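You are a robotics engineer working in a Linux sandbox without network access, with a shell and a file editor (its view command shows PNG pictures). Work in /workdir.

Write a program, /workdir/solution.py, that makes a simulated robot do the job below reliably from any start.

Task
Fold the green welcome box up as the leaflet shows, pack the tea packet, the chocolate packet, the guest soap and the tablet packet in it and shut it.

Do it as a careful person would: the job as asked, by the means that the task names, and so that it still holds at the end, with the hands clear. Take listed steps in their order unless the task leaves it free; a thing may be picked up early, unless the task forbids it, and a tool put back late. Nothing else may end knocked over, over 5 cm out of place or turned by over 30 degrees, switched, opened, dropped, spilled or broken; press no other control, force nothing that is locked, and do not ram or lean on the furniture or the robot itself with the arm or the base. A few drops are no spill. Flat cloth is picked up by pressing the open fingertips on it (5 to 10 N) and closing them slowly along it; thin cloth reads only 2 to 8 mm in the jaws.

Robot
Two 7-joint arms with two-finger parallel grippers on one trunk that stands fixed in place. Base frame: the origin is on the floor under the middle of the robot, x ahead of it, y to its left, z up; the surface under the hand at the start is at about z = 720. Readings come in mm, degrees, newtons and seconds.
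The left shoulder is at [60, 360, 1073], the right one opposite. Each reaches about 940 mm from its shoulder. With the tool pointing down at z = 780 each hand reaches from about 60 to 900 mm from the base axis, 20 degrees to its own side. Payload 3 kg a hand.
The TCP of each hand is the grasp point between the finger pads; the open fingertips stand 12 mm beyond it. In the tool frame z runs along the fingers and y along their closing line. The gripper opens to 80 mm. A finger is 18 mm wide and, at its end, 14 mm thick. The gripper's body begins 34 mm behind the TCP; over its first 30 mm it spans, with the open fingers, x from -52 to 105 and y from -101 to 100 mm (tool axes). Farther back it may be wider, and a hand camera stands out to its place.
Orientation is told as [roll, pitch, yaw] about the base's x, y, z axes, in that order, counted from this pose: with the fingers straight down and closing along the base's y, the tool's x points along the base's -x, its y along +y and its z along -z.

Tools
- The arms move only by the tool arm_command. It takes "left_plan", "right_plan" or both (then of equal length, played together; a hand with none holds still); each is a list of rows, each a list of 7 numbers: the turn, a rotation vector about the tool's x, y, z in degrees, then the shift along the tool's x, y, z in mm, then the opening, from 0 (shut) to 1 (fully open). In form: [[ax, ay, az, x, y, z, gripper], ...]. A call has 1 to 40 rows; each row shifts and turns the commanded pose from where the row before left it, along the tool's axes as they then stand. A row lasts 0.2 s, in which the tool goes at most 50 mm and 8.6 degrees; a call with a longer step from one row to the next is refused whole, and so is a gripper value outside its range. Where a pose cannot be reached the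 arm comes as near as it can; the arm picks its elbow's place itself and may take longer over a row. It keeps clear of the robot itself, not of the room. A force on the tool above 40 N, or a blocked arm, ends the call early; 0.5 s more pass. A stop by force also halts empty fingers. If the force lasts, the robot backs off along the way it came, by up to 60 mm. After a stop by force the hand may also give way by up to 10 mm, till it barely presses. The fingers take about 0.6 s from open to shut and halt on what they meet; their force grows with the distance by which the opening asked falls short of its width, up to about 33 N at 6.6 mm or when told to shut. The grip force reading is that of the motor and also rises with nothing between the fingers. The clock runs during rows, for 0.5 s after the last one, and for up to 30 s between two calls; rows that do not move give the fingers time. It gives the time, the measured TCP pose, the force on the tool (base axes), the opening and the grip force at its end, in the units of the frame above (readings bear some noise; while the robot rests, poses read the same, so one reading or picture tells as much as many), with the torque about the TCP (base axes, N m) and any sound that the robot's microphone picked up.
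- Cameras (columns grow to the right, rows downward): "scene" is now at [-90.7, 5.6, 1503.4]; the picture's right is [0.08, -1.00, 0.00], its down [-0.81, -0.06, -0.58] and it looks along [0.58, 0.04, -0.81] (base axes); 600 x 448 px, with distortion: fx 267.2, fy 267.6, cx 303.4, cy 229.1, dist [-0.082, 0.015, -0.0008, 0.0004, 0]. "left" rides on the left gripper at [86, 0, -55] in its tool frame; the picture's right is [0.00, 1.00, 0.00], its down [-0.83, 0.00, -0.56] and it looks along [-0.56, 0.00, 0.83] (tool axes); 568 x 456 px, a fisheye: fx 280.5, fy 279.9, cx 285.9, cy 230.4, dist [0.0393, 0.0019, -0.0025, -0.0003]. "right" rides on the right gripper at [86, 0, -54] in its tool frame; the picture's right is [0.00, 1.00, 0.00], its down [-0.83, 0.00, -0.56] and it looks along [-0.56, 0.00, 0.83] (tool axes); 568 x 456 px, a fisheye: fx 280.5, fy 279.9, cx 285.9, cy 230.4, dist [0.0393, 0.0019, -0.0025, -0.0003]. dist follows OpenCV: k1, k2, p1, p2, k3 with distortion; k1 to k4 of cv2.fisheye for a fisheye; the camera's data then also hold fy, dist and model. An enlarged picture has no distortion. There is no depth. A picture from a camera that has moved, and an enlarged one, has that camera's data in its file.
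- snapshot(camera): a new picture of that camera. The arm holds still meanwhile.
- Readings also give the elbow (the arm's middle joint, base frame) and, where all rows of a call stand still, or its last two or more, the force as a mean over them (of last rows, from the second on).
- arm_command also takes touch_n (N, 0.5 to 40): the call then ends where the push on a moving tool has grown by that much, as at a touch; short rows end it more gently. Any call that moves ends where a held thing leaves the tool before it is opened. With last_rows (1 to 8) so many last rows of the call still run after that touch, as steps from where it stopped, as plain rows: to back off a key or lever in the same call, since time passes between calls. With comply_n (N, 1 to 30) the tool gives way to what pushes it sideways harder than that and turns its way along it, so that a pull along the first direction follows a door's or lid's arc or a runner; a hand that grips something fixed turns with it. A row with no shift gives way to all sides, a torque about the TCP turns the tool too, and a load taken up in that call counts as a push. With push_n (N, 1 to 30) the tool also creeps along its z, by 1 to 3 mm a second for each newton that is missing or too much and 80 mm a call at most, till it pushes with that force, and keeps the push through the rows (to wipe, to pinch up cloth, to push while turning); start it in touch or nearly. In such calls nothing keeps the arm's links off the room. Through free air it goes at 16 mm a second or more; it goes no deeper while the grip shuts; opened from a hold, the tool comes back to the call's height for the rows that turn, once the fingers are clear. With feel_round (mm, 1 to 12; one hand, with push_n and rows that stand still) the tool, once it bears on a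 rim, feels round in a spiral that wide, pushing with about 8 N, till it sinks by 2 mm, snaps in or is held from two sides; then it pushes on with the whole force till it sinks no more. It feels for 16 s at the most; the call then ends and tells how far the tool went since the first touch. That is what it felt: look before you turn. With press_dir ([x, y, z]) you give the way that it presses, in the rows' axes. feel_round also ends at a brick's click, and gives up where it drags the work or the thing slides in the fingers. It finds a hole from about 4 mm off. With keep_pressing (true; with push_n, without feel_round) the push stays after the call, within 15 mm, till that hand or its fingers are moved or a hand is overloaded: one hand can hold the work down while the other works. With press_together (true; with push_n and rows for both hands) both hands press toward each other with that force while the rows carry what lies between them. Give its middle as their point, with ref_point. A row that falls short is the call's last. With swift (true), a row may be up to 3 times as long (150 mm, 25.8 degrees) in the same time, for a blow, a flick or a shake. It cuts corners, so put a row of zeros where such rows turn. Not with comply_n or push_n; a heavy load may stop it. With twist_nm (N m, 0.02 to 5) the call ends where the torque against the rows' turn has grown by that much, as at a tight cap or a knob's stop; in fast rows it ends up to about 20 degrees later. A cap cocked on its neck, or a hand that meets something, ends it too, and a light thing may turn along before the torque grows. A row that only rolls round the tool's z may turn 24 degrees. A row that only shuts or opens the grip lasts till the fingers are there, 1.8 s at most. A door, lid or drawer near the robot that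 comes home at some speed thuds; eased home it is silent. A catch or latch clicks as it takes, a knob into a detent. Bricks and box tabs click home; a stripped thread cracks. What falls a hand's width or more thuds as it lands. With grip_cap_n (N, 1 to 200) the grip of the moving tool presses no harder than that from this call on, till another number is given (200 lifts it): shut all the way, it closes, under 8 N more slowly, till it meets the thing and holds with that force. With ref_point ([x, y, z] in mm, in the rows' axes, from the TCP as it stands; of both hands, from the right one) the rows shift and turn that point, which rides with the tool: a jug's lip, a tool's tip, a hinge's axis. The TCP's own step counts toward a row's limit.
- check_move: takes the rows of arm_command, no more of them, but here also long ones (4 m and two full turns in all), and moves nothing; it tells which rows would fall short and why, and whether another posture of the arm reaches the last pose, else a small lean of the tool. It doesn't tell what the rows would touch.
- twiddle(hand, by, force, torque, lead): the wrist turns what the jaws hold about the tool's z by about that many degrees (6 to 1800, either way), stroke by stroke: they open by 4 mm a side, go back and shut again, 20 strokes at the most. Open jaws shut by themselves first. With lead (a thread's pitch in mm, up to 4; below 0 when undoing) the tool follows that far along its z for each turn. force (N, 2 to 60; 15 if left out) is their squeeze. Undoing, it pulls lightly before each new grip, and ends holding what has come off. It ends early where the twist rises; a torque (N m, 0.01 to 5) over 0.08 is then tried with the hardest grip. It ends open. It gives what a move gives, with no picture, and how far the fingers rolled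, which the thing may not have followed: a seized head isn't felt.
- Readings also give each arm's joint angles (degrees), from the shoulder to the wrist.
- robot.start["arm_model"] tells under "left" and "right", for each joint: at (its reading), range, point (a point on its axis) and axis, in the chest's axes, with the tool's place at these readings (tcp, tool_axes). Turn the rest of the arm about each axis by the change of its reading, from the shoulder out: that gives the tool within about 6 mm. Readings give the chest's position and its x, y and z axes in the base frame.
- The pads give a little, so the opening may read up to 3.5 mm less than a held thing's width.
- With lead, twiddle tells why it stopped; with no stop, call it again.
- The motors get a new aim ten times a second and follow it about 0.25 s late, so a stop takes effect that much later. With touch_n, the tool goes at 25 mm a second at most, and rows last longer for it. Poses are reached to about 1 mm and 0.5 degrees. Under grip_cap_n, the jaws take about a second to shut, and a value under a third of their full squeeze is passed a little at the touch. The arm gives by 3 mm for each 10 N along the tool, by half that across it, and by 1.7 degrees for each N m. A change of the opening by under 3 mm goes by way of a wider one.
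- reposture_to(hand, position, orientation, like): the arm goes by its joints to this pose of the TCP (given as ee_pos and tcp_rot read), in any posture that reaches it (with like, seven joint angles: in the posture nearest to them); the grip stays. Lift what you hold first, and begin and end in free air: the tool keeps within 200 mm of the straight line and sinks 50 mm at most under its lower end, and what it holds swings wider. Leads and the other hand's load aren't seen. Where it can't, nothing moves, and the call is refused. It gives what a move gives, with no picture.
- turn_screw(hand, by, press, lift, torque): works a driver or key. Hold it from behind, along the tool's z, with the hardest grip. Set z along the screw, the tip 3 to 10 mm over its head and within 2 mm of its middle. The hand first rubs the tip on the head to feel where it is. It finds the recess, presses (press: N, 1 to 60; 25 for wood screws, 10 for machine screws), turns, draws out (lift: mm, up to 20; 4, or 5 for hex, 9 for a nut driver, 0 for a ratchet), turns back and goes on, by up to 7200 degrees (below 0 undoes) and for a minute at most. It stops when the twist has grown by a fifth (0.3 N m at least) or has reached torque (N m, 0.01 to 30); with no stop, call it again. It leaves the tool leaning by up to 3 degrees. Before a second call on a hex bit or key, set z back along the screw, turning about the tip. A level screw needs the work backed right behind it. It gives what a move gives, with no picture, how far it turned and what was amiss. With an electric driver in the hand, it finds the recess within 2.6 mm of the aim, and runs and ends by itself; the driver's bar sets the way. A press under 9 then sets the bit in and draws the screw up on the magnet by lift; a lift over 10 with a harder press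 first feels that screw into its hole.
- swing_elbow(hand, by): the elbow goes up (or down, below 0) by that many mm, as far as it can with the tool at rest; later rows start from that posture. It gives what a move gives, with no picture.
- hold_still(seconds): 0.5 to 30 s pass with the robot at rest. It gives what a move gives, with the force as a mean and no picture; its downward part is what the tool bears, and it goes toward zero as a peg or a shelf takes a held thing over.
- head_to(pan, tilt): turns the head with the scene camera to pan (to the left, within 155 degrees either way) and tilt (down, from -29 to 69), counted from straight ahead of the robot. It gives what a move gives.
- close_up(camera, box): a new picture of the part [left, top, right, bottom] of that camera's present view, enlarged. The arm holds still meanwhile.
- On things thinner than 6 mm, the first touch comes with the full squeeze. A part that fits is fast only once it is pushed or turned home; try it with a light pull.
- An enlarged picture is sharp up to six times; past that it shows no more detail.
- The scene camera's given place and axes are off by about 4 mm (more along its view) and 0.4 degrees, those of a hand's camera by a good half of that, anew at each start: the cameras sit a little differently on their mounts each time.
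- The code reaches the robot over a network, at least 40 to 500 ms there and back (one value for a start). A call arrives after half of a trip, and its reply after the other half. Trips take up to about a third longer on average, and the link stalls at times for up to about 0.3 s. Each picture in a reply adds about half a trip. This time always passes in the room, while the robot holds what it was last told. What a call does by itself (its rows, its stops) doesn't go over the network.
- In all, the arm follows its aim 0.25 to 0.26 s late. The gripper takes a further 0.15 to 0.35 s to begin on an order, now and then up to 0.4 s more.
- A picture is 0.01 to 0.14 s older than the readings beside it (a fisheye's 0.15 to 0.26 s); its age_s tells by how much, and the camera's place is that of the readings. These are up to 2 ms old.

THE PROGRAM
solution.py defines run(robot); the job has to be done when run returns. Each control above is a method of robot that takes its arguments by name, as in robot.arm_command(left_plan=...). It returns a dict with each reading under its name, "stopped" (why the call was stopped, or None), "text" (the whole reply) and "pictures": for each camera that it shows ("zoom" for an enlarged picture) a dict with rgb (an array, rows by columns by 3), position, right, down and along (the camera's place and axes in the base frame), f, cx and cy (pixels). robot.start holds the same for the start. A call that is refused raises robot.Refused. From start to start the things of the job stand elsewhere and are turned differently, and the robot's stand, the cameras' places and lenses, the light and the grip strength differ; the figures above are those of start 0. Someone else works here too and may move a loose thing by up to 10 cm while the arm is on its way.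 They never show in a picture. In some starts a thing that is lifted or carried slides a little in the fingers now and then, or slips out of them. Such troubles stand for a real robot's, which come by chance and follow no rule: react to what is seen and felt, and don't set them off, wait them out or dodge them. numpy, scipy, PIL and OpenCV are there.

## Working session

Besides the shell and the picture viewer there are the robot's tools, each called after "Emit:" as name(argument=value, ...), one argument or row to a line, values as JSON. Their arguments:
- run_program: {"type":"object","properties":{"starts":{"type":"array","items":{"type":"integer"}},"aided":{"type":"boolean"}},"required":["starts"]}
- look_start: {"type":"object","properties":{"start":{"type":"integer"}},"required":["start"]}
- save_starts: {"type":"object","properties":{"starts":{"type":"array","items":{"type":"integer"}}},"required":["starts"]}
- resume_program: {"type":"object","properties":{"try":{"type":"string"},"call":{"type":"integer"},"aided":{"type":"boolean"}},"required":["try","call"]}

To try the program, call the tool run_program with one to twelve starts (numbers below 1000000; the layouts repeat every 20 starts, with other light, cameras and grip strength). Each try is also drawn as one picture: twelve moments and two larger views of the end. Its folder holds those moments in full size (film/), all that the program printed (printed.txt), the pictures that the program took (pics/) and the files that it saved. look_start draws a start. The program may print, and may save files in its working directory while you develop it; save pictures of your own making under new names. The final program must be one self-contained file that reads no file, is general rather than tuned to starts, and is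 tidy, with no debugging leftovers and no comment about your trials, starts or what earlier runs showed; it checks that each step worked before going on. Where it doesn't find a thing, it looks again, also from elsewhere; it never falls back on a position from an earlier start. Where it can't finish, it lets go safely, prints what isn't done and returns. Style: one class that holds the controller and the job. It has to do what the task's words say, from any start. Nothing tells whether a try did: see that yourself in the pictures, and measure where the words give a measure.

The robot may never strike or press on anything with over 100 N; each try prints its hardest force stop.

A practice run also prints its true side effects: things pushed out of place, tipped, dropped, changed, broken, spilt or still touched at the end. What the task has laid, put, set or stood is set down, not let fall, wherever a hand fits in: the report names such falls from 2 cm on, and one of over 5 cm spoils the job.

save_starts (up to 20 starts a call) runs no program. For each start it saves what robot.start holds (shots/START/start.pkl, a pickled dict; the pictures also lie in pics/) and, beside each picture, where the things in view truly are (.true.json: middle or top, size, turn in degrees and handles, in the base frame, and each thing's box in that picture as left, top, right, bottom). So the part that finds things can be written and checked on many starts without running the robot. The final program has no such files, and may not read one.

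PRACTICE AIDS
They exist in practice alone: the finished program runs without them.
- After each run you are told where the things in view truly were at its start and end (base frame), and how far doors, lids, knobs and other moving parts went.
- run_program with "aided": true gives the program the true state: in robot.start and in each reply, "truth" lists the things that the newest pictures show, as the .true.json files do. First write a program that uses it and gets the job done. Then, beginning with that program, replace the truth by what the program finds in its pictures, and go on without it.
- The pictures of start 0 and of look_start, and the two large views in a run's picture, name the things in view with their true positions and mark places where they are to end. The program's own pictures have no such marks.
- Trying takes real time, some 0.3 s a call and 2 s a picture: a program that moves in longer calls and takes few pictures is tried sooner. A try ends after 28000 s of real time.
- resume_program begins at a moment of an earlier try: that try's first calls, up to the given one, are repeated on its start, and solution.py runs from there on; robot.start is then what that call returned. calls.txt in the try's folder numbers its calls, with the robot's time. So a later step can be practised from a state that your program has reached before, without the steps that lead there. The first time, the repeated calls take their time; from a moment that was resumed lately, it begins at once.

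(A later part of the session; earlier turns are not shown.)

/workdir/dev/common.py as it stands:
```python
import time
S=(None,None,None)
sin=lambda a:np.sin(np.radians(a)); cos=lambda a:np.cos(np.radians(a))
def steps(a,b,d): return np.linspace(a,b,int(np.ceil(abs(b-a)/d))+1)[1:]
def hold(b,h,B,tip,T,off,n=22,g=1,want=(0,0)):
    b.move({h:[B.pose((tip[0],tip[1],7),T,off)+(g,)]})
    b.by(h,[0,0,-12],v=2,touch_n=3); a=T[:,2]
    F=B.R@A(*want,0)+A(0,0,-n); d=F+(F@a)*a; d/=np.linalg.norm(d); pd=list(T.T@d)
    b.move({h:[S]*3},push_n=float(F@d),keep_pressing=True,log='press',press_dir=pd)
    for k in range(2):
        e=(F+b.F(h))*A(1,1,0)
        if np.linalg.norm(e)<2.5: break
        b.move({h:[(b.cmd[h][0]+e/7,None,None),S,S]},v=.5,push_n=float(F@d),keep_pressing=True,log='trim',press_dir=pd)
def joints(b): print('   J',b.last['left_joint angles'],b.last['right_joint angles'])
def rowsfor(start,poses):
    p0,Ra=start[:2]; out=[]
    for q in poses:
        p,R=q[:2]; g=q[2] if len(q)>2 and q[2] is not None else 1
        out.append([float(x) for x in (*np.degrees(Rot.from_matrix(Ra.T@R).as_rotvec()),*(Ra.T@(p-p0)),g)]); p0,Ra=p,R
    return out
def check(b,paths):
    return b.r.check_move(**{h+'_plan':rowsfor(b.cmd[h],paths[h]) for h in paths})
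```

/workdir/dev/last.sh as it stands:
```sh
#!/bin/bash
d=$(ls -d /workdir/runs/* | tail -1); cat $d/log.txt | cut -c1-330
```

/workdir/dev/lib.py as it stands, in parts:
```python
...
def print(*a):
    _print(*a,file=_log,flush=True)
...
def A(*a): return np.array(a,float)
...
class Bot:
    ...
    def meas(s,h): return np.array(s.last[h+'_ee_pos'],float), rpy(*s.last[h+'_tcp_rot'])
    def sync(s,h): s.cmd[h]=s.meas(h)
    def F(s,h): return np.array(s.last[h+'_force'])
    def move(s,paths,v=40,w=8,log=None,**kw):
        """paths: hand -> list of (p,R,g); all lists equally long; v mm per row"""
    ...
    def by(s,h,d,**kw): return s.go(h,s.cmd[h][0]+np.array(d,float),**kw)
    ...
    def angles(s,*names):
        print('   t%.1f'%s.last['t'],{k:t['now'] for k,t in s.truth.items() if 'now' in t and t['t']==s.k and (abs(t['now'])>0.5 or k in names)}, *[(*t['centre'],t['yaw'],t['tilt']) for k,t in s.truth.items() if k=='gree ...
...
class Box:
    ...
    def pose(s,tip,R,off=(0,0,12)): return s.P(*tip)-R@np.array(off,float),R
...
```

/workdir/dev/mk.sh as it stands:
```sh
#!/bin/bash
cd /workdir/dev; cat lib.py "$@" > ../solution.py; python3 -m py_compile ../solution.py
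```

Emit:
run_program(
  starts=[0],
  aided=true,
)

```text
start 0: the program ran to its end; ended at 26 s after 14 calls; force stops 0; side effects: wb box is still touched; picture: runs/026_start0/film.png
truly, at the start (base frame, mm): green welcome box middle [365.0, 25.0, 721.0], turned -89.0 degrees; tea packet middle [620.0, 201.0, 731.0], turned 140.0 degrees; green welcome box inside top [369.0, 25.0, 723.0], turned -89.0 degrees; chocolate packet middle [545.0, 311.0, 728.0], turned -176.0 degrees; guest soap middle [633.0, -224.0, 729.0], turned -53.0 degrees; tablet packet middle [533.0, -238.0, 729.0], turned 161.0 degrees; green welcome box right lid wing middle [539.0, -80.0, 721.0], turned to 0.0 degrees (shut 90.0, open 0.0); green welcome box right back ear middle [453.0, -93.0, 721.0], turned to 0.0 degrees (shut 90.0, open 0.0); welcome box leaflet middle [800.0, -64.0, 853.0], turned -91.0 degrees; green welcome box right inner wall middle [370.0, -169.0, 721.0], turned to 0.0 degrees (shut 90.0, open 0.0); green welcome box left back ear middle [447.0, 147.0, 721.0], turned to 0.0 degrees (shut 90.0, open 0.0); green welcome box right wall top middle [369.0, -136.0, 721.0], turned to 0.0 degrees (shut 90.0, open 0.0); green welcome box left lid wing middle [533.0, 138.0, 721.0], turned to 0.0 degrees (shut 90.0, open 0.0); green welcome box left inner wall middle [360.0, 218.0, 721.0], turned to 0.0 degrees (shut 90.0, open 0.0); green welcome box left wall top middle [361.0, 185.0, 721.0], turned to 0.0 degrees (shut 90.0, open 0.0); green welcome box right outer wall middle [368.0, -103.0, 721.0], turned to -0.0 degrees (shut 90.0, open 0.0)
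truly, at the end (base frame, mm): green welcome box middle [365.0, 25.0, 721.0], turned -89.0 degrees; tea packet middle [620.0, 201.0, 731.0], turned 140.0 degrees; green welcome box inside top [369.0, 25.0, 723.0], turned -89.0 degrees; chocolate packet middle [545.0, 311.0, 728.0], turned -176.0 degrees; guest soap middle [633.0, -224.0, 729.0], turned -53.0 degrees; tablet packet middle [533.0, -238.0, 729.0], turned 161.0 degrees; green welcome box front wall middle [279.0, 23.0, 721.0], turned to 0.0 degrees (shut 90.0, open 0.0); green welcome box back wall middle [451.0, 27.0, 721.0], turned to 0.0 degrees (shut 90.0, open 0.0); green welcome box right outer wall middle [368.0, -103.0, 721.0], turned to 0.0 degrees (shut 90.0, open 0.0); green welcome box right front ear middle [283.0, -97.0, 722.0], turned to 0.0 degrees (shut 90.0, open 0.0); green welcome box left outer wall middle [362.0, 153.0, 721.0], turned to 0.0 degrees (shut 90.0, open 0.0); green welcome box left front ear middle [278.0, 143.0, 722.0], turned to 0.0 degrees (shut 90.0, open 0.0); green welcome box right back ear middle [453.0, -93.0, 722.0], turned to 0.0 degrees (shut 90.0, open 0.0); green welcome box left back ear middle [447.0, 147.0, 721.0], turned to 0.0 degrees (shut 90.0, open 0.0); green welcome box lid middle [536.0, 29.0, 721.0], turned to -0.0 degrees (shut 90.0, open 0.0); green welcome box right wall top middle [369.0, -136.0, 722.0], turned to -0.0 degrees (shut 90.0, open 0.0)
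truly, parts that move: green welcome box right lid wing turns from 90 (shut) to 0 (open) degrees: 0 at the start, 0 to 0 on the way, 0 at the end; green welcome box right back ear turns from 90 (shut) to 0 (open) degrees: 0 at the start, 0 to 0 on the way, 0 at the end; green welcome box right inner wall turns from 90 (shut) to 0 (open) degrees: 0 at the start, 0 to 0 on the way, 0 at the end; green welcome box left back ear turns from 90 (shut) to 0 (open) degrees: 0 at the start, 0 to 0 on the way, 0 at the end; green welcome box right wall top turns from 90 (shut) to 0 (open) degrees: 0 at the start, 0 to 0 on the way, -0 at the end; green welcome box left lid wing turns from 90 (shut) to 0 (open) degrees: 0 at the start, 0 to 0 on the way, 0 at the end; green welcome box left inner wall turns from 90 (shut) to 0 (open) degrees: 0 at the start, 0 to 0 on the way, 0 at the end; green welcome box left wall top turns from 90 (shut) to 0 (open) degrees: 0 at the start, 0 to 0 on the way, 0 at the end
```

```bash
cd /workdir/dev; ./last.sh | tail -n +7
```

```text
t10.4  r [379.7  24.8 737.8] err[0. 0. 0.] 0.0d F[ 0.2 -0.2 -0.5] g79.8 stopped in row 4 (right hand): F changed by as much as was asked; the 
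t11.6 press r [379.6  24.8 737.4] err[0. 0. 0.] 0.0d F[ 1.5 -4.4 21.3] g79.8 
t13.1 trim r [379.6  24.8 737.4] err[0. 0. 0.] 0.0d F[ 2.2 -5.8 21.7] g79.8 
t14.5 trim r [379.6  24.8 737.3] err[0. 0. 0.] 0.0d F[ 3.5 -2.1 23.4] g79.8 
t16.2  l [235.3  19.6 732.4] err[0. 0. 0.] 0.0d F[-0.2 -0.2 -0.2] g39.5 stopped in row 5 (left hand): F changed by as much as was asked; the c
t19.6 push l [241.3  19.8 732.6] err[0. 0. 0.] 0.0d F[-9.2 -0.8  1.3] g39.5 
   t19.6 {} (365.0, 25.0, 721.0, -89.0, 0)
t23.6 lift l [273.   21.1 766. ] err[0. 0. 0.] 0.0d F[0.2 0.3 0.2] g39.5 
   t23.6 {} (365.0, 25.0, 721.0, -89.0, 0)
t25.5 re l [233.4  20.9 743.2] err[-0.9 -0.5 -1. ] 0.1d F[1.2 1.  0.2] g39.5 
   t25.5 {} (365.0, 25.0, 721.0, -89.0, 0)
```

```bash
cd /workdir/runs; cut -c1-170 011_start0/log.txt | head -48; echo; cut -c1-200 012_start0/log.txt | head -14
```

```text
t5.8  l [383.5 103.9 737.7] err[0. 0. 0.] 0.0d F[-0.7 -0.7  0.3] g48.0 stopped in row 5 (left hand): the force on the tool changed 
t7.2 press l [383.5 103.9 737.3] err[0. 0. 0.] 0.0d F[-3.8  0.8 27.3] g48.0 
--- in 7
t13.1  r [286.  -32.  734.8] err[0. 0. 0.] 0.0d F[ 0.  -0.2  0.1] g79.7 stopped in row 5 (right hand): the force on the tool changed
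t16.5 push r [292.5 -32.  734.9] err[0. 0. 0.] 0.0d F[-6.  -0.9  2. ] g79.8 
[293.1 -32.4 736.2] [-5.9 -2.  -0.1] 1.3 edge z 1.3
[293.6 -32.3 737.8] [-6.2 -2.  -0.4] 2.6 edge z 2.6
[302.2 -30.9 740.7] [ 0.  -0.1  0.1] 1.2 edge z 1.2
   t21.4 {'front wall': 1.2} (367.0, 24.0, 721.0, -88.0, 0)
--- out 7
t26.9  r [231.9 -32.  732.2] err[0. 0. 0.] 0.0d F[ 0.2 -0.3 -0.6] g0.0 stopped in row 5 (right hand): the force on the tool changed
t30.4 push r [241.7 -33.1 732.3] err[0. 0. 0.] 0.0d F[-5.6 -0.4  0.7] g0.0 
[242.4 -33.5 733. ] [-6.6 -1.9 -0.4] 1.3 edge z 1.3
[242.7 -33.7 734.6] [-6.5 -1.7 -0.8] 2.7 edge z 2.7
[243.  -33.9 736. ] [-6.5 -2.  -0.7] 4.3 edge z 4.3
[244.3 -34.  738.2] [-6.3 -2.1 -1.5] 6.3 edge z 6.4
[244.7 -33.8 740.7] [-6.2 -2.3 -1.4] 8.7 edge z 8.8
[245.1 -34.1 742.9] [-6.  -1.9 -2.1] 10.8 edge z 10.9
[246.1 -34.5 745.1] [-6.7 -2.2 -2.6] 12.6 edge z 12.7
[246.5 -34.2 747.9] [-6.3 -2.9 -2.8] 14.6 edge z 14.6
[247.3 -34.1 751.4] [-5.9 -1.4 -3. ] 17.6 edge z 17.5
[249.2 -34.3 754.9] [-5.5 -1.4 -2.8] 22.2 edge z 21.9
   t48.7 {'left back ear': 1.0, 'left lid wing': 0.8, 'left outer wall': 1.1, 'front wall': 22.2} (370.0, 24.0, 722.0, -87.0, 0)
real 166.29665303230286 48.7
to45 L [ 7.9  3.  27.4] R [-12.5  -8.5   2.8] [262.3 -35.3 763.1] err [-2.8 -2.5  0.5] g 0.0
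   t52.8 {'left back ear': 1.0, 'left lid wing': 0.8, 'left outer wall': 0.7, 'front wall': 30.8} (376.0, 26.0, 721.0, -84.0, 0)
still L [ 8.4  3.2 27.6] R [-11.3  -8.7   2.7] [262.6 -35.3 763.2] err [-2.5 -2.5  0.6] g 0.0
   t55.8 {'left back ear': 1.0, 'left lid wing': 0.8, 'left outer wall': 0.7, 'front wall': 30.8} (376.0, 26.0, 721.0, -84.0, 0)
   t57.5 {'left back ear': 1.0, 'left lid wing': 0.8, 'left outer wall': 0.7, 'front wall': 14.2} (376.0, 27.0, 721.0, -84.0, 0)
   t63.1 {'left back ear': 1.0, 'left lid wing': 0.8, 'left outer wall': 0.7, 'front wall': 14.2} (376.0, 27.0, 721.0, -84.0, 0)
to60 L [ 8.6  3.9 27.4] R [-13.   -7.4   7.3] [270.7 -33.7 772.4] err [-2.6 -1.1  2.5] g 0.0
   t67.0 {'left back ear': 1.0, 'left lid wing': 0.8, 'left outer wall': 0.7, 'front wall': 42.5} (377.0, 27.0, 721.0, -84.0, 0)
still L [ 8.1  3.9 27.7] R [-7.3 -4.7  4.3] [275.4 -31.3 771.6] err [2.1 1.3 1.7] g 0.0
   t70.8 {'left back ear': 1.0, 'left lid wing': 0.8, 'left outer wall': 0.7, 'front wall': 19.6} (377.0, 27.0, 721.0, -84.0, 0)
   t72.5 {'left back ear': 1.0, 'left lid wing': 0.8, 'left outer wall': 0.7, 'front wall': 12.7} (376.0, 27.0, 721.0, -84.0, 0)
   t78.1 {'left back ear': 1.0, 'left lid wing': 0.8, 'left outer wall': 0.7, 'front wall': 13.0} (376.0, 27.0, 721.0, -84.0, 0)
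to90 L [ 6.3  3.4 28.4] R [-0.1  0.1  0. ] [295.6 -31.5 778.7] err [1.7 0.6 1.7] g 0.0
   t82.6 {'left back ear': 1.0, 'left outer wall': 0.7, 'front wall': 16.0} (376.0, 27.0, 721.0, -84.0, 0)
still L [ 5.8  3.4 28.4] R [0.1 0.1 0.1] [295.6 -31.5 778.7] err [1.7 0.6 1.7] g 0.0
   t85.6 {'left back ear': 1.0, 'left outer wall': 0.7, 'front wall': 16.0} (376.0, 27.0, 721.0, -84.0, 0)
   t87.9 {'left back ear': 1.0, 'left lid wing': 0.8, 'left outer wall': 0.7, 'front wall': 12.6} (376.0, 27.0, 721.0, -84.0, 0)
   t93.5 {'left back ear': 1.0, 'left lid wing': 0.8, 'left outer wall': 0.7, 'front wall': 12.9} (375.0, 26.0, 721.0, -84.0, 0)
to110 L [ 4.8  2.9 28.7] R [ 0.  0. -0.] [310.  -31.3 777.1] err [1.5 0.4 1.6] g 0.0
   t98.5 {'left back ear': 1.0, 'left outer wall': 0.7, 'front wall': 16.0} (375.0, 26.0, 721.0, -84.0, 0)
still L [ 4.6  2.8 28.5] R [-0.1  0.   0.1] [310.  -31.3 777.1] err [1.5 0.4 1.6] g 0.0
   t101.6 {'left back ear': 1.0, 'left outer wall': 0.6, 'front wall': 16.1} (375.0, 26.0, 721.0, -84.0, 0)
   t104.2 {'left back ear': 1.0, 'left lid wing': 0.8, 'left outer wall': 0.6, 'front wall': 12.7} (375.0, 26.0, 721.0, -84.0, 0)
   t109.8 {'left back ear': 1.0, 'left lid wing': 0.8, 'left outer wall': 0.6, 'front wall': 12.7} (375.0, 26.0, 721.0, -84.0, 0)

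t4.0 go l [359.5 224.  742.9] err[-0.6  0.3 -0.4] 0.1d F[-0.1  0.7  0.2] g77.0 r [227.8  74.7 741.9] err[-0.9 -1.6  1.9] 0.3d F[ 0.  -0.3  0.5] g0.0 
t5.3  l [359.9 223.9 737.6] err[0. 0. 0.] 0.0d F[-0.3 -0.1  1.5] g77.0 stopped in row 3 (left hand): the force on the tool changed 
t6.5 press l [359.9 223.9 737.1] err[0. 0. 0.] 0.0d F[-4.5 -0.4 24.5] g76.9 
t8.1  r [227.8  74.9 732.5] err[0. 0. 0.] 0.0d F[0.  0.  0.3] g0.0 stopped in row 4 (right hand): the force on the tool changed
t10.0 push r [236.2  74.7 732.6] err[0. 0. 0.] 0.0d F[-4.1 -0.7  1. ] g0.0 
t13.8 lift r [241.1  75.5 761.6] err[0. 0. 0.] 0.0d F[-6.4  1.  -2.9] g0.0 
   t13.8 {'left inner wall': 6.8, 'left wall top': 5.2, 'left outer wall': -4.7, 'front wall': 9.3} (371.0, 27.0, 747.0, -87.0, 7)
   t15.0 {} (371.0, 25.0, 722.0, -87.0, 0)
to60 L [-0.6 -0.5 28.5] R [ 0.  -0.1  0.1] [265.8  76.3 776. ] err [ 3.1 -0.8  1.8] g 0.0
   t18.9 {} (371.0, 25.0, 722.0, -87.0, 0)
   t21.4 {} (371.0, 25.0, 722.0, -87.0, 0)
to90 L [-0.3 -0.7 28.7] R [-0.1  0.  -0. ] [295.3  78.1 783.5] err [3.6 0.3 1.5] g 0.0
   t25.9 {} (370.0, 25.0, 722.0, -87.0, 0)
   t28.3 {} (370.0, 25.0, 722.0, -87.0, 0)
```

```bash
cd /workdir/dev; cat > e16.py <<'EOF'
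def run(robot):
    b=Bot(robot); B=Box(365.04,24.62,1.42); H,P=Rr,L
    ang=lambda:b.truth['front wall']['now']
    b.by(P,[-3,0,8],v=4)
    for name,T,off,g,v,N in [('xopen',B.T(0,pitch=1),(-9,0,12),.5,0,9),('xshut',B.T(0),(-9,0,12),0,35,9),('xshut-3',B.T(0,pitch=-3),(-9,0,12),0,35,9),('y',B.T(-90),(0,14,12),0,35,9),('y5',B.T(-90),(0,14,12),0,35,5)]:
        print('---',name,N)
        b.move({P:[B.pose((-121,v,7),T,off)+(g,),S]}); b.sync(P); b.by(P,[0,0,-15],v=2,touch_n=2); z0=b.meas(P)[0][2]
        b.by(P,B.R@A(4,0,0.1),v=1); pd=list(T.T@B.R@A(1,0,0))
        b.move({P:[S]*6},push_n=N,press_dir=pd,log='push')
        for k in range(5):
            b.move({P:[(b.cmd[P][0]+A(0,0,2.5),None,None),S]},v=2.5,push_n=N,press_dir=pd)
            print('  ',b.meas(P)[0],b.F(P),ang(),'slip %.1f'%(b.meas(P)[0][2]-z0-58.5*sin(ang())))
            if b.F(P)[0]>-1: break
        b.move({P:[(b.cmd[P][0]+A(-6,0,0),None,None),B.pose((-121,v,12),T,off)+(g,)]},v=6)
EOF
./mk.sh common.py e16.py; head -9 ../runs/026_start0/calls.txt | tr '\n' ';'
```

```text
1 6.2 s arm_command;2 8.0 s swing_elbow;3 8.1 s check_move;4 8.9 s arm_command;5 10.4 s arm_command;6 11.6 s arm_command;7 13.1 s arm_command;8 14.5 s arm_command;9 16.2 s arm_command;
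```

Emit:
resume_program(
  try="026_start0",
  call=9,
  aided=true,
)

```text
start 0: the program ran to its end; ended at 71 s after 39 calls; force stops 2, the hardest at 40 N; side effects: wb box is still touched; picture: runs/027_start0/film.png
truly, at the start (base frame, mm): green welcome box middle [365.0, 25.0, 721.0], turned -89.0 degrees; tea packet middle [620.0, 201.0, 731.0], turned 140.0 degrees; green welcome box inside top [369.0, 25.0, 723.0], turned -89.0 degrees; chocolate packet middle [545.0, 311.0, 728.0], turned -176.0 degrees; guest soap middle [633.0, -224.0, 729.0], turned -53.0 degrees; tablet packet middle [533.0, -238.0, 729.0], turned 161.0 degrees; green welcome box right lid wing middle [539.0, -80.0, 721.0], turned to 0.0 degrees (shut 90.0, open 0.0); green welcome box right back ear middle [453.0, -93.0, 721.0], turned to 0.0 degrees (shut 90.0, open 0.0); welcome box leaflet middle [800.0, -64.0, 853.0], turned -91.0 degrees; green welcome box right inner wall middle [370.0, -169.0, 721.0], turned to 0.0 degrees (shut 90.0, open 0.0); green welcome box left back ear middle [447.0, 147.0, 721.0], turned to 0.0 degrees (shut 90.0, open 0.0); green welcome box right wall top middle [369.0, -136.0, 721.0], turned to 0.0 degrees (shut 90.0, open 0.0); green welcome box left lid wing middle [533.0, 138.0, 721.0], turned to 0.0 degrees (shut 90.0, open 0.0); green welcome box left inner wall middle [360.0, 218.0, 721.0], turned to 0.0 degrees (shut 90.0, open 0.0); green welcome box left wall top middle [361.0, 185.0, 721.0], turned to 0.0 degrees (shut 90.0, open 0.0); green welcome box right outer wall middle [368.0, -103.0, 721.0], turned to -0.0 degrees (shut 90.0, open 0.0)
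truly, at the end (base frame, mm): green welcome box middle [379.0, 25.0, 721.0], turned -90.0 degrees; tea packet middle [620.0, 201.0, 731.0], turned 140.0 degrees; green welcome box inside top [383.0, 25.0, 723.0], turned -90.0 degrees; chocolate packet middle [545.0, 311.0, 728.0], turned -176.0 degrees; guest soap middle [633.0, -224.0, 729.0], turned -53.0 degrees; tablet packet middle [533.0, -238.0, 729.0], turned 161.0 degrees; green welcome box front wall middle [293.0, 25.0, 722.0], turned to 1.3 degrees (shut 90.0, open 0.0); green welcome box back wall middle [465.0, 25.0, 721.0], turned to -0.0 degrees (shut 90.0, open 0.0); green welcome box left front ear middle [294.0, 145.0, 722.0], turned to 0.0 degrees (shut 90.0, open 0.0); green welcome box left outer wall middle [379.0, 153.0, 722.0], turned to 0.0 degrees (shut 90.0, open 0.0); green welcome box right outer wall middle [379.0, -103.0, 722.0], turned to 0.0 degrees (shut 90.0, open 0.0); green welcome box left back ear middle [463.0, 145.0, 722.0], turned to 0.0 degrees (shut 90.0, open 0.0); green welcome box right back ear middle [464.0, -95.0, 722.0], turned to 0.0 degrees (shut 90.0, open 0.0); green welcome box right front ear middle [295.0, -95.0, 722.0], turned to 0.0 degrees (shut 90.0, open 0.0); green welcome box left wall top middle [379.0, 186.0, 722.0], turned to 0.0 degrees (shut 90.0, open 0.0); green welcome box right wall top middle [379.0, -136.0, 722.0], turned to -0.0 degrees (shut 90.0, open 0.0)
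truly, parts that move: green welcome box right lid wing turns from 90 (shut) to 0 (open) degrees: 0 at the start, 0 to 0 on the way, 0 at the end; green welcome box right back ear turns from 90 (shut) to 0 (open) degrees: 0 at the start, 0 to 0 on the way, 0 at the end; green welcome box right inner wall turns from 90 (shut) to 0 (open) degrees: 0 at the start, 0 to 0 on the way, 0 at the end; green welcome box left back ear turns from 90 (shut) to 0 (open) degrees: 0 at the start, 0 to 0 on the way, 0 at the end; green welcome box right wall top turns from 90 (shut) to 0 (open) degrees: 0 at the start, 0 to 0 on the way, -0 at the end; green welcome box left lid wing turns from 90 (shut) to 0 (open) degrees: 0 at the start, 0 to 0 on the way, 0 at the end; green welcome box left inner wall turns from 90 (shut) to 0 (open) degrees: 0 at the start, 0 to 0 on the way, 0 at the end; green welcome box left wall top turns from 90 (shut) to 0 (open) degrees: 0 at the start, 0 to 0 on the way, 0 at the end
```

```bash
cd /workdir/dev; ./last.sh | cut -c1-160
```

```text
--- xopen 9
t20.2  l [235.1  21.9 732.5] err[0. 0. 0.] 0.0d F[-0.2  0.3  0.5] g39.5 stopped in row 5 (left hand): F changed by as much as was asked; the c
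t23.7 push l [241.2  22.  732.6] err[0. 0. 0.] 0.0d F[-9.9  0.5  4. ] g39.5 
   [241.4  22.1 733.8] [-8.5 -1.  -0.7] 1.2 slip 0.1
   [241.7  22.5 736. ] [-9.3 -2.5 -0.9] 3.4 slip 0.0
   [242.   22.6 738.3] [-8.7 -1.9 -1.1] 5.5 slip 0.2
   [242.1  22.7 740.5] [-8.9 -1.2 -0.7] 7.4 slip 0.5
   [242.6  22.8 743.2] [-9.  -0.1 -0.8] 9.5 slip 1.0
--- xshut 9
t33.4  l [238.1  55.1 732.4] err[0. 0. 0.] 0.0d F[0.3 0.  0.2] g0.0 stopped in row 6 (left hand): F changed by as much as was asked; the c
t36.8 push l [240.6  56.2 732.4] err[0. 0. 0.] 0.0d F[-8.5  0.4  1.3] g0.0 
   [240.9  56.2 733.8] [-7.5  0.6 -1.6] 1.2 slip 0.2
   [240.8  56.3 735.7] [-7.8  0.  -1.8] 3.2 slip 0.0
   [241.2  56.2 738.4] [-8.3  0.7 -1.3] 5.5 slip 0.4
   [241.3  56.3 740.7] [-8.1  0.2 -0.7] 7.6 slip 0.6
   [241.8  56.4 743.5] [-9.9 -1.8 -1.1] 9.7 slip 1.2
--- xshut-3 9
t45.9  l [236.1  55.7 732.8] err[0. 0. 0.] 0.0d F[0.  0.3 0.2] g13.9 stopped in row 5 (left hand): F passed its limit at 40 N (the readings stops so far: 1, the
t47.5  l [240.   55.8 732.9] err[-0.1  0.   0. ] 0.1d F[0.5 0.6 0.4] g0.2  stops so far: 1, the hardest at 40 N
t49.4 push l [250.   55.9 732.9] err[0. 0. 0.] 0.0d F[-1.2 -0.3  0.5] g0.2  stops so far: 1, the hardest at 40 N
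t50.5  l [253.5  56.3 735.4] err[0. 0. 0.] 0.0d F[-0.9 -0.2  0.1] g0.2  stops so far: 1, the hardest at 40 N
   [253.5  56.3 735.4] [-0.9 -0.2  0.1] 1.6 slip 1.0
t52.0  l [234.3  55.5 743.9] err[ 0.7 -0.9  0.4] 0.2d F[ 0.3 -0.3  0. ] g0.2  stops so far: 1, the hardest at 40 N
--- y 9
t55.2  l [229.6  56.3 738.9] err[ 0.4  0.  -0.1] 0.2d F[-0.1  0.3  0.7] g0.2  stops so far: 1, the hardest at 40 N
t57.0  l [229.3  56.9 732.5] err[0. 0. 0.] 0.0d F[-0.1  0.1 -0.1] g0.2 stopped in row 6 (left hand): F changed by as much as was asked; the c stops so far: 1, t
t58.6  l [233.1  56.2 732.3] err[-0.2 -0.8 -0.3] 0.0d F[ 0.   0.1 -0.1] g0.2  stops so far: 1, the hardest at 40 N
t59.8 push l [235.6  57.  732.4] err[0. 0. 0.] 0.0d F[-0.4  1.  -0.1] g0.2 stopped in row 3 (left hand): F passed its limit at 40 N (the readings stops so far: 
t60.8  l [241.3  56.4 735. ] err[0. 0. 0.] 0.0d F[-0.3 -0.9 -0.3] g0.2  stops so far: 2, the hardest at 40 N
   [241.3  56.4 735. ] [-0.3 -0.9 -0.3] 1.3 slip 1.2
t62.1  l [230.1  56.6 744.3] err[0.9 0.3 0.3] 0.0d F[-0.3 -0.1  0.2] g0.2  stops so far: 2, the hardest at 40 N
--- y5 5
t63.1  l [228.7  56.8 738.9] err[-0.5  0.5 -0.1] 0.2d F[ 0.1 -0.2  0.3] g0.2  stops so far: 2, the hardest at 40 N
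t64.8  l [229.9  57.2 732.4] err[0. 0. 0.] 0.0d F[ 0.2 -0.1 -0.7] g0.2 stopped in row 6 (left hand): F changed by as much as was asked; the c stops so far: 2, t
t66.5  l [232.7  56.3 732.5] err[-1.2 -1.   0. ] 0.1d F[ 0.6  0.5 -0.1] g0.2  stops so far: 2, the hardest at 40 N
t68.3 push l [242.2  57.  732.5] err[0. 0. 0.] 0.0d F[-0.7 -0.5  0.7] g0.2  stops so far: 2, the hardest at 40 N
t69.3  l [245.9  57.3 735.1] err[0. 0. 0.] 0.0d F[0.4 0.3 0.1] g0.2  stops so far: 2, the hardest at 40 N
   [245.9  57.3 735.1] [0.4 0.3 0.1] 1.3 slip 1.4
t70.8  l [229.4  56.9 744.9] err[0.2 0.6 0.9] 0.0d F[0.6 0.9 0.5] g0.2  stops so far: 2, the hardest at 40 N
```

```bash
cd /workdir/dev; cat > e17.py <<'EOF'
def run(robot):
    b=Bot(robot); B=Box(365.04,24.62,1.42); H,P=Rr,L
    ang=lambda:b.truth['front wall']['now']
    T=B.T(0,pitch=1); pd=list(T.T@B.R@A(1,0,0)); z0=732.4; N=9
    for k in range(12):
        b.move({P:[(b.cmd[P][0]+A(0,0,2.5),None,None),S]},v=2.5,push_n=N,press_dir=pd)
        print('  ',b.last['t'],b.meas(P)[0],b.last['left_tcp_rot'],b.F(P),ang(),'slip %.1f'%(b.meas(P)[0][2]-z0-58.5*sin(ang())),b.F(H),b.meas(H)[0]); b.angles()
        if k==1:
            for i in range(2):
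                b.move({P:[S]*15},push_n=N,press_dir=pd); print(' w',b.last['t'],b.meas(P)[0],b.F(P),ang(),'slip %.1f'%(b.meas(P)[0][2]-z0-58.5*sin(ang())))
        if b.F(P)[0]>-1: break
EOF
./mk.sh common.py e17.py; head -22 ../runs/027_start0/calls.txt | tr '\n' ';'
```

```text
1 6.2 s arm_command;2 7.9 s swing_elbow;3 8.0 s check_move;4 8.9 s arm_command;5 10.4 s arm_command;6 11.6 s arm_command;7 13.0 s arm_command;8 14.4 s arm_command;9 16.2 s arm_command;10 17.4 s arm_command;11 18.5 s arm_command;12 20.2 s arm_command;13 21.9 s arm_command;14 23.7 s arm_command;15 24.7 s arm_command;16 25.8 s arm_command;17 26.9 s arm_command;18 27.9 s arm_command;19 28.9 s arm_command;20 30.0 s arm_command;21 31.5 s arm_command;22 33.4 s arm_command;
```

Emit:
resume_program(
  try="027_start0",
  call=14,
  aided=true,
)

```text
start 0: the program ran to its end; ended at 38 s after 9 calls; force stops 0; side effects: wb box is still touched; picture: runs/028_start0/film.png
truly, at the start (base frame, mm): green welcome box middle [365.0, 25.0, 721.0], turned -89.0 degrees; tea packet middle [620.0, 201.0, 731.0], turned 140.0 degrees; green welcome box inside top [369.0, 25.0, 723.0], turned -89.0 degrees; chocolate packet middle [545.0, 311.0, 728.0], turned -176.0 degrees; guest soap middle [633.0, -224.0, 729.0], turned -53.0 degrees; tablet packet middle [533.0, -238.0, 729.0], turned 161.0 degrees; green welcome box right lid wing middle [539.0, -80.0, 721.0], turned to 0.0 degrees (shut 90.0, open 0.0); green welcome box right back ear middle [453.0, -93.0, 721.0], turned to 0.0 degrees (shut 90.0, open 0.0); welcome box leaflet middle [800.0, -64.0, 853.0], turned -91.0 degrees; green welcome box right inner wall middle [370.0, -169.0, 721.0], turned to 0.0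 degrees (shut 90.0, open 0.0); green welcome box left back ear middle [447.0, 147.0, 721.0], turned to 0.0 degrees (shut 90.0, open 0.0); green welcome box right wall top middle [369.0, -136.0, 721.0], turned to 0.0 degrees (shut 90.0, open 0.0); green welcome box left lid wing middle [533.0, 138.0, 721.0], turned to 0.0 degrees (shut 90.0, open 0.0); green welcome box left inner wall middle [360.0, 218.0, 721.0], turned to 0.0 degrees (shut 90.0, open 0.0); green welcome box left wall top middle [361.0, 185.0, 721.0], turned to 0.0 degrees (shut 90.0, open 0.0); green welcome box right outer wall middle [368.0, -103.0, 721.0], turned to -0.0 degrees (shut 90.0, open 0.0)
truly, at the end (base frame, mm): green welcome box middle [366.0, 25.0, 721.0], turned -89.0 degrees; green welcome box inside top [370.0, 25.0, 723.0], turned -89.0 degrees; guest soap middle [633.0, -224.0, 729.0], turned -53.0 degrees; tablet packet middle [533.0, -238.0, 729.0], turned 161.0 degrees; green welcome box front wall middle [280.0, 23.0, 721.0], turned to 0.0 degrees (shut 90.0, open 0.0); green welcome box back wall middle [452.0, 27.0, 721.0], turned to 0.0 degrees (shut 90.0, open 0.0); green welcome box left front ear middle [278.0, 143.0, 722.0], turned to 0.0 degrees (shut 90.0, open 0.0); green welcome box right front ear middle [284.0, -97.0, 722.0], turned to 0.0 degrees (shut 90.0, open 0.0); green welcome box left outer wall middle [363.0, 153.0, 721.0], turned to 0.0 degrees (shut 90.0, open 0.0); green welcome box right outer wall middle [369.0, -103.0, 721.0], turned to 0.0 degrees (shut 90.0, open 0.0); green welcome box left back ear middle [447.0, 147.0, 722.0], turned to 0.0 degrees (shut 90.0, open 0.0); green welcome box right back ear middle [453.0, -93.0, 722.0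], turned to 0.0 degrees (shut 90.0, open 0.0); green welcome box lid middle [536.0, 29.0, 722.0], turned to -0.0 degrees (shut 90.0, open 0.0); green welcome box left wall top middle [362.0, 186.0, 722.0], turned to -0.0 degrees (shut 90.0, open 0.0); green welcome box right wall top middle [370.0, -136.0, 722.0], turned to -0.0 degrees (shut 90.0, open 0.0); green welcome box left inner wall middle [361.0, 218.0, 722.0], turned to -0.0 degrees (shut 90.0, open 0.0)
truly, parts that move: green welcome box right lid wing turns from 90 (shut) to 0 (open) degrees: 0 at the start, 0 to 0 on the way, 0 at the end; green welcome box right back ear turns from 90 (shut) to 0 (open) degrees: 0 at the start, 0 to 0 on the way, 0 at the end; green welcome box right inner wall turns from 90 (shut) to 0 (open) degrees: 0 at the start, 0 to 0 on the way, 0 at the end; green welcome box left back ear turns from 90 (shut) to 0 (open) degrees: 0 at the start, 0 to 0 on the way, 0 at the end; green welcome box right wall top turns from 90 (shut) to 0 (open) degrees: 0 at the start, 0 to 0 on the way, -0 at the end; green welcome box left lid wing turns from 90 (shut) to 0 (open) degrees: 0 at the start, 0 to 0 on the way, 0 at the end; green welcome box left inner wall turns from 90 (shut) to 0 (open) degrees: 0 at the start, 0 to 0 on the way, -0 at the end; green welcome box left wall top turns from 90 (shut) to 0 (open) degrees: 0 at the start, 0 to 0 on the way, -0 at the end
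```

```bash
cd /workdir/dev; ./last.sh | cut -c1-160
```

```text
   24.8 [241.4  22.4 733.7] [0.1, 1.2, 1.3] [-8.8 -0.4 -1.5] 1.4 slip -0.1 [ 1.  -2.3 23.4] [379.2  25.2 737.3]
   t24.8 {'front wall': 1.4} (365.0, 25.0, 721.0, -89.0, 0)
   25.8 [241.3  22.7 736.3] [0.1, 1.2, 1.3] [-8.9 -1.8 -0.3] 3.7 slip 0.1 [ 1.2 -1.8 23.2] [379.3  25.3 737.3]
   t25.8 {'front wall': 3.7} (365.0, 25.0, 721.0, -89.0, 0)
 w 29.4 [241.5  22.8 736.3] [-9.   1.5 -0.9] 3.8 slip 0.0
 w 33.1 [241.6  22.8 736.5] [-8.7  0.8 -1.3] 3.9 slip 0.1
   34.1 [242.   22.9 738.6] [0.1, 1.3, 1.3] [-9.4  0.1 -0.3] 5.9 slip 0.2 [ 1.9 -2.4 22.7] [379.6  25.4 737.4]
   t34.1 {'front wall': 5.9} (366.0, 25.0, 721.0, -89.0, 0)
   35.2 [242.5  23.  741.1] [0.1, 1.2, 1.3] [-7.5  1.2 -0.8] 7.9 slip 0.7 [ 1.8 -3.2 22.1] [379.6  25.4 737.3]
   t35.2 {'front wall': 7.9} (366.0, 25.0, 721.0, -89.0, 0)
   36.2 [242.5  22.7 742.9] [0.1, 1.2, 1.3] [-8.8  0.  -1.2] 9.2 slip 1.1 [ 2.3 -1.8 23.5] [379.6  25.4 737.4]
   t36.2 {'front wall': 9.2} (366.0, 25.0, 721.0, -89.0, 0)
   37.3 [243.1  22.4 745.6] [0.1, 1.2, 1.3] [-7.7  0.3 -1. ] 10.5 slip 2.5 [ 2.4 -2.3 23.2] [379.6  25.4 737.4]
   t37.3 {'front wall': 10.5} (366.0, 25.0, 721.0, -89.0, 0)
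   38.3 [247.   22.8 749.1] [0.0, 0.9, 1.4] [-0.2  0.  -0.1] 0.0 slip 16.7 [ 1.8 -2.6 23.9] [379.6  25.4 737.3]
   t38.3 {} (366.0, 25.0, 721.0, -89.0, 0)
```

```bash
cd /workdir/dev; cat > e18.py <<'EOF'
def run(robot):
    b=Bot(robot); B=Box(365.04,24.62,1.42); H,P=Rr,L
    ang=lambda:b.truth['front wall']['now']
    b.by(P,[-3,0,8],v=4)
    for name,T,off,g,v,N in [('x',B.T(0),(-9,0,12),0.1,35,8),('y',B.T(-90),(0,14+4,12),0.1,35,8)]:
        print('---',name,N)
        b.move({P:[B.pose((-118,v,5),T,off)+(g,),S]}); 
        for k in range(2): b.move({P:[(b.cmd[P][0]+A(0,0,732.8-b.meas(P)[0][2]),None,None),S]},v=1.5,log='z')
        z0=732.4; pd=list(T.T@B.R@A(1,0,0))
        b.move({P:[S]*6},push_n=N,press_dir=pd,log='push')
        for d in (1,1,1,-3):
            b.move({P:[(b.cmd[P][0]+A(0,d,0),None,None)]},v=1,push_n=N,press_dir=pd) if 0 else None
        b.move({P:[(b.cmd[P][0]+A(0,4,0),None,None)]},v=1,push_n=N,press_dir=pd,log='side')
        b.move({P:[(b.cmd[P][0]+A(0,-4,0),None,None)]},v=1,push_n=N,press_dir=pd,log='side')
        b.move({P:[(b.cmd[P][0]+A(0,1,0),None,None)]},v=1,push_n=N,press_dir=pd,log='side')
        for k in range(12 if name=='y' else 0):
            b.move({P:[(b.cmd[P][0]+A(0,0,2.5),None,None),S]},v=2.5,push_n=N,press_dir=pd)
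            print('  ',b.meas(P)[0],b.last['left_tcp_rot'],b.F(P),ang(),'slip %.1f'%(b.meas(P)[0][2]-z0-58.5*sin(ang())))
            if b.F(P)[0]>-1: break
        b.move({P:[(b.cmd[P][0]+A(-6,0,0),None,None),B.pose((-121,v,12),T,off)+(g,)]},v=6)
EOF
./mk.sh common.py e18.py
```

```text
(no output)
```

Emit:
resume_program(
  try="026_start0",
  call=9,
  aided=true,
)

```text
start 0: the program ran to its end; ended at 42 s after 18 calls; force stops 1, the hardest at 40 N; side effects: wb box is still touched; picture: runs/029_start0/film.png
truly, at the start (base frame, mm): green welcome box middle [365.0, 25.0, 721.0], turned -89.0 degrees; tea packet middle [620.0, 201.0, 731.0], turned 140.0 degrees; green welcome box inside top [369.0, 25.0, 723.0], turned -89.0 degrees; chocolate packet middle [545.0, 311.0, 728.0], turned -176.0 degrees; guest soap middle [633.0, -224.0, 729.0], turned -53.0 degrees; tablet packet middle [533.0, -238.0, 729.0], turned 161.0 degrees; green welcome box right lid wing middle [539.0, -80.0, 721.0], turned to 0.0 degrees (shut 90.0, open 0.0); green welcome box right back ear middle [453.0, -93.0, 721.0], turned to 0.0 degrees (shut 90.0, open 0.0); welcome box leaflet middle [800.0, -64.0, 853.0], turned -91.0 degrees; green welcome box right inner wall middle [370.0, -169.0, 721.0], turned to 0.0 degrees (shut 90.0, open 0.0); green welcome box left back ear middle [447.0, 147.0, 721.0], turned to 0.0 degrees (shut 90.0, open 0.0); green welcome box right wall top middle [369.0, -136.0, 721.0], turned to 0.0 degrees (shut 90.0, open 0.0); green welcome box left lid wing middle [533.0, 138.0, 721.0], turned to 0.0 degrees (shut 90.0, open 0.0); green welcome box left inner wall middle [360.0, 218.0, 721.0], turned to 0.0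 degrees (shut 90.0, open 0.0); green welcome box left wall top middle [361.0, 185.0, 721.0], turned to 0.0 degrees (shut 90.0, open 0.0); green welcome box right outer wall middle [368.0, -103.0, 721.0], turned to -0.0 degrees (shut 90.0, open 0.0)
truly, at the end (base frame, mm): green welcome box middle [384.0, 24.0, 721.0], turned -89.0 degrees; tea packet middle [620.0, 201.0, 731.0], turned 140.0 degrees; green welcome box inside top [388.0, 24.0, 723.0], turned -89.0 degrees; guest soap middle [633.0, -224.0, 729.0], turned -53.0 degrees; tablet packet middle [533.0, -238.0, 729.0], turned 161.0 degrees; green welcome box front wall middle [298.0, 23.0, 722.0], turned to 0.8 degrees (shut 90.0, open 0.0); green welcome box back wall middle [470.0, 25.0, 721.0], turned to -0.0 degrees (shut 90.0, open 0.0); green welcome box left front ear middle [297.0, 142.0, 722.0], turned to 0.0 degrees (shut 90.0, open 0.0); green welcome box left outer wall middle [382.0, 152.0, 722.0], turned to 0.0 degrees (shut 90.0, open 0.0); green welcome box right outer wall middle [386.0, -104.0, 722.0], turned to 0.0 degrees (shut 90.0, open 0.0); green welcome box right front ear middle [301.0, -97.0, 722.0], turned to 0.0 degrees (shut 90.0, open 0.0); green welcome box left back ear middle [466.0, 145.0, 722.0], turned to 0.1 degrees (shut 90.0, open 0.0); green welcome box right back ear middle [470.0, -94.0, 722.0], turned to 0.0 degrees (shut 90.0, open 0.0); green welcome box left wall top middle [381.0, 185.0, 722.0], turned to -0.0 degrees (shut 90.0, open 0.0); green welcome box right wall top middle [386.0, -137.0, 722.0], turned to -0.0 degrees (shut 90.0, open 0.0); green welcome box lid middle [554.0, 27.0, 722.0], turned to 0.0 degrees (shut 90.0, open 0.0)
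truly, parts that move: green welcome box right lid wing turns from 90 (shut) to 0 (open) degrees: 0 at the start, 0 to 0 on the way, 0 at the end; green welcome box right back ear turns from 90 (shut) to 0 (open) degrees: 0 at the start, 0 to 0 on the way, 0 at the end; green welcome box right inner wall turns from 90 (shut) to 0 (open) degrees: 0 at the start, 0 to 0 on the way, 0 at the end; green welcome box left back ear turns from 90 (shut) to 0 (open) degrees: 0 at the start, 0 to 0.1 on the way, 0.1 at the end; green welcome box right wall top turns from 90 (shut) to 0 (open) degrees: 0 at the start, 0 to 0 on the way, -0 at the end; green welcome box left lid wing turns from 90 (shut) to 0 (open) degrees: 0 at the start, 0 to 0 on the way, 0 at the end; green welcome box left inner wall turns from 90 (shut) to 0 (open) degrees: 0 at the start, 0 to 0 on the way, -0 at the end; green welcome box left wall top turns from 90 (shut) to 0 (open) degrees: 0 at the start, 0 to 0 on the way, -0 at the end
```

```bash
cd /workdir/dev; ./last.sh | cut -c1-160
```

```text
--- x 8
t20.4 z l [237.   56.8 733.1] err[-0.2  0.3  0.5] 0.1d F[ 0.3 -0.4  0.4] g7.1 
t21.4 z l [237.1  56.8 733.1] err[-0.1  0.3  0.8] 0.1d F[0.2 0.5 0.1] g7.1 
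t23.3 push l [240.5  57.  732.6] err[0. 0. 0.] 0.0d F[-7.6 -1.1  1. ] g7.0 
t24.7 side l [241.   59.2 732.7] err[0. 0. 0.] 0.0d F[-7.  -3.3  1.6] g7.2 
t26.2 side l [241.1  57.8 732.4] err[0. 0. 0.] 0.0d F[-6.7  2.4  3.4] g6.8 
t27.0 side l [241.2  57.9 732.4] err[0. 0. 0.] 0.0d F[-8.4 -1.2  2. ] g6.8 
--- y 8
t32.9 z l [231.   56.3 732.5] err[ 2.8  0.1 -0.7] 0.4d F[ 0.4 -0.4  1.2] g7.1 
t34.0 z l [231.1  56.2 732.6] err[ 2.9 -0.  -0.9] 0.4d F[ 0.4 -0.4 -0.8] g7.1 
t35.8 push l [232.8  56.5 732.6] err[0. 0. 0.] 0.0d F[-8.4 -2.1  0.2] g5.9 
t37.1 side l [233.3  57.1 732.5] err[0. 0. 0.] 0.0d F[ 0.5  0.  -0.4] g7.0 stopped in row 4 (right hand): F passed its limit at 40 N (the reading stops so far: 
t38.5 side l [242.5  53.4 732.4] err[0. 0. 0.] 0.0d F[ 0.1  0.1 -0.2] g7.0  stops so far: 1, the hardest at 40 N
t39.4 side l [244.7  54.6 732.6] err[0. 0. 0.] 0.0d F[-0.6  0.1 -0.4] g7.0  stops so far: 1, the hardest at 40 N
t40.4  l [249.6  54.  734.9] err[0. 0. 0.] 0.0d F[0.  0.1 0.2] g6.9  stops so far: 1, the hardest at 40 N
   [249.6  54.  734.9] [0.0, -0.3, -88.5] [0.  0.1 0.2] 0.8 slip 1.7
t42.0  l [224.5  56.4 744.8] err[-0.7  0.2  0.8] 0.3d F[ 0.  -0.7  0.6] g7.0  stops so far: 1, the hardest at 40 N
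```

```bash
cd /workdir/dev; cat > e18.py <<'EOF'
def run(robot):
    b=Bot(robot); B=Box(365.04,24.62,1.42); H,P=Rr,L
    ang=lambda:b.truth['front wall']['now']
    b.by(P,[-3,0,8],v=4)
    for name,T,off,g,v,N in [('y',B.T(-90),(0,14,12),0,30,8)]:
        print('---',name,N)
        b.move({P:[B.pose((-121,v,7),T,off)+(g,),S]}); b.sync(P); b.by(P,[0,0,-15],v=1.5,touch_n=1.5); z0=b.meas(P)[0][2]
        b.by(P,B.R@A(3,0,0.2),v=1); pd=list(T.T@B.R@A(1,0,0))
        b.move({P:[S]*6},push_n=N,press_dir=pd,log='push')
        for k in range(13):
            b.move({P:[(b.cmd[P][0]+A(0,0,2.5),None,None),S]},v=2.5,push_n=N,press_dir=pd)
            print('  ',b.meas(P)[0],b.last['left_tcp_rot'],b.F(P),ang(),'slip %.1f'%(b.meas(P)[0][2]-z0-58.5*sin(ang())),b.F(H))
            if b.F(P)[0]>-1: break
EOF
./mk.sh common.py e18.py
```

```text
(no output)
```

Emit:
resume_program(
  try="026_start0",
  call=9,
  aided=true,
)

```text
start 0: the program ran to its end; ended at 37 s after 15 calls; force stops 0; side effects: wb box is still touched; picture: runs/030_start0/film.png
truly, at the start (base frame, mm): green welcome box middle [365.0, 25.0, 721.0], turned -89.0 degrees; tea packet middle [620.0, 201.0, 731.0], turned 140.0 degrees; green welcome box inside top [369.0, 25.0, 723.0], turned -89.0 degrees; chocolate packet middle [545.0, 311.0, 728.0], turned -176.0 degrees; guest soap middle [633.0, -224.0, 729.0], turned -53.0 degrees; tablet packet middle [533.0, -238.0, 729.0], turned 161.0 degrees; green welcome box right lid wing middle [539.0, -80.0, 721.0], turned to 0.0 degrees (shut 90.0, open 0.0); green welcome box right back ear middle [453.0, -93.0, 721.0], turned to 0.0 degrees (shut 90.0, open 0.0); welcome box leaflet middle [800.0, -64.0, 853.0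], turned -91.0 degrees; green welcome box right inner wall middle [370.0, -169.0, 721.0], turned to 0.0 degrees (shut 90.0, open 0.0); green welcome box left back ear middle [447.0, 147.0, 721.0], turned to 0.0 degrees (shut 90.0, open 0.0); green welcome box right wall top middle [369.0, -136.0, 721.0], turned to 0.0 degrees (shut 90.0, open 0.0); green welcome box left lid wing middle [533.0, 138.0, 721.0], turned to 0.0 degrees (shut 90.0, open 0.0); green welcome box left inner wall middle [360.0, 218.0, 721.0], turned to 0.0 degrees (shut 90.0, open 0.0); green welcome box left wall top middle [361.0, 185.0, 721.0], turned to 0.0 degrees (shut 90.0, open 0.0); green welcome box right outer wall middle [368.0, -103.0, 721.0], turned to -0.0 degrees (shut 90.0, open 0.0)
truly, at the end (base frame, mm): green welcome box middle [366.0, 25.0, 721.0], turned -89.0 degrees; tea packet middle [620.0, 201.0, 731.0], turned 140.0 degrees; green welcome box inside top [370.0, 25.0, 723.0], turned -89.0 degrees; guest soap middle [633.0, -224.0, 729.0], turned -53.0 degrees; tablet packet middle [533.0, -238.0, 729.0], turned 161.0 degrees; green welcome box front wall middle [280.0, 23.0, 723.0], turned to 2.7 degrees (shut 90.0, open 0.0); green welcome box back wall middle [452.0, 27.0, 721.0], turned to 0.0 degrees (shut 90.0, open 0.0); green welcome box left front ear middle [278.0, 143.0, 723.0], turned to 0.0 degrees (shut 90.0, open 0.0); green welcome box left outer wall middle [363.0, 153.0, 721.0], turned to 0.0 degrees (shut 90.0, open 0.0); green welcome box right outer wall middle [368.0, -103.0, 721.0], turned to 0.0 degrees (shut 90.0, open 0.0); green welcome box left back ear middle [447.0, 147.0, 722.0], turned to 0.0 degrees (shut 90.0, open 0.0); green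 welcome box right back ear middle [453.0, -93.0, 722.0], turned to 0.0 degrees (shut 90.0, open 0.0); green welcome box right front ear middle [284.0, -97.0, 723.0], turned to 0.0 degrees (shut 90.0, open 0.0); green welcome box lid middle [536.0, 29.0, 722.0], turned to -0.0 degrees (shut 90.0, open 0.0); green welcome box left wall top middle [362.0, 186.0, 722.0], turned to -0.0 degrees (shut 90.0, open 0.0); green welcome box right wall top middle [369.0, -136.0, 722.0], turned to -0.0 degrees (shut 90.0, open 0.0)
truly, parts that move: green welcome box right lid wing turns from 90 (shut) to 0 (open) degrees: 0 at the start, 0 to 0 on the way, 0 at the end; green welcome box right back ear turns from 90 (shut) to 0 (open) degrees: 0 at the start, 0 to 0 on the way, 0 at the end; green welcome box right inner wall turns from 90 (shut) to 0 (open) degrees: 0 at the start, 0 to 0 on the way, 0 at the end; green welcome box left back ear turns from 90 (shut) to 0 (open) degrees: 0 at the start, 0 to 0 on the way, 0 at the end; green welcome box right wall top turns from 90 (shut) to 0 (open) degrees: 0 at the start, 0 to 0 on the way, -0 at the end; green welcome box left lid wing turns from 90 (shut) to 0 (open) degrees: 0 at the start, 0 to 0 on the way, 0 at the end; green welcome box left inner wall turns from 90 (shut) to 0 (open) degrees: 0 at the start, 0 to 0 on the way, -0 at the end; green welcome box left wall top turns from 90 (shut) to 0 (open) degrees: 0 at the start, 0 to 0 on the way, -0 at the end
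```

```bash
cd /workdir/dev; ./last.sh | cut -c1-160
```

```text
--- y 8
t22.7  l [230.   52.5 732.5] err[0. 0. 0.] 0.0d F[ 0.7  0.2 -0.8] g0.0 stopped in row 7 (left hand): F changed by as much as was asked; the c
t26.0 push l [236.3  52.5 732.6] err[0. 0. 0.] 0.0d F[-6.7  1.6  1.4] g0.0 
   [236.4  52.7 734.2] [-0.1, 0.2, -88.7] [-7.4  0.9 -1.1] 1.3 slip 0.4 [ 1.9 -3.  23. ]
   [236.4  52.7 736.4] [-0.1, 0.3, -88.7] [-7.   1.4 -1.1] 3.6 slip 0.2 [ 1.5 -3.8 23.5]
   [236.7  52.6 738.7] [-0.1, 0.3, -88.7] [-7.1  1.9 -1.2] 5.8 slip 0.3 [ 0.2 -2.5 23.6]
   [236.9  52.8 741.1] [-0.1, 0.3, -88.7] [-6.5  0.7 -1.3] 8.1 slip 0.4 [ 0.5 -3.3 23.1]
   [237.4  52.9 744. ] [-0.1, 0.2, -88.8] [-7.2  0.8 -1.3] 11.1 slip 0.2 [ 2.2 -2.9 24.7]
   [237.9  52.8 745.9] [-0.1, 0.2, -88.7] [-6.4  2.7 -2.2] 12.9 slip 0.3 [ 1.1 -3.2 23.8]
   [238.5  52.6 748.2] [-0.1, 0.3, -88.7] [-6.2  1.4 -3.2] 15.0 slip 0.6 [ 1. -4. 24.]
   [239.5  52.8 751. ] [-0.1, 0.2, -88.8] [-7.2 -0.6 -3.1] 16.7 slip 1.7 [ 1.2 -3.2 22.3]
   [240.2  52.9 753.5] [-0.1, 0.2, -88.7] [-5.4  1.1 -2.5] 18.8 slip 2.1 [ 1.4 -2.7 23.3]
   [243.4  52.5 756.9] [0.2, 0.1, -88.6] [ 0.2  0.2 -0.4] 2.7 slip 21.6 [ 1.5 -2.8 24. ]
```

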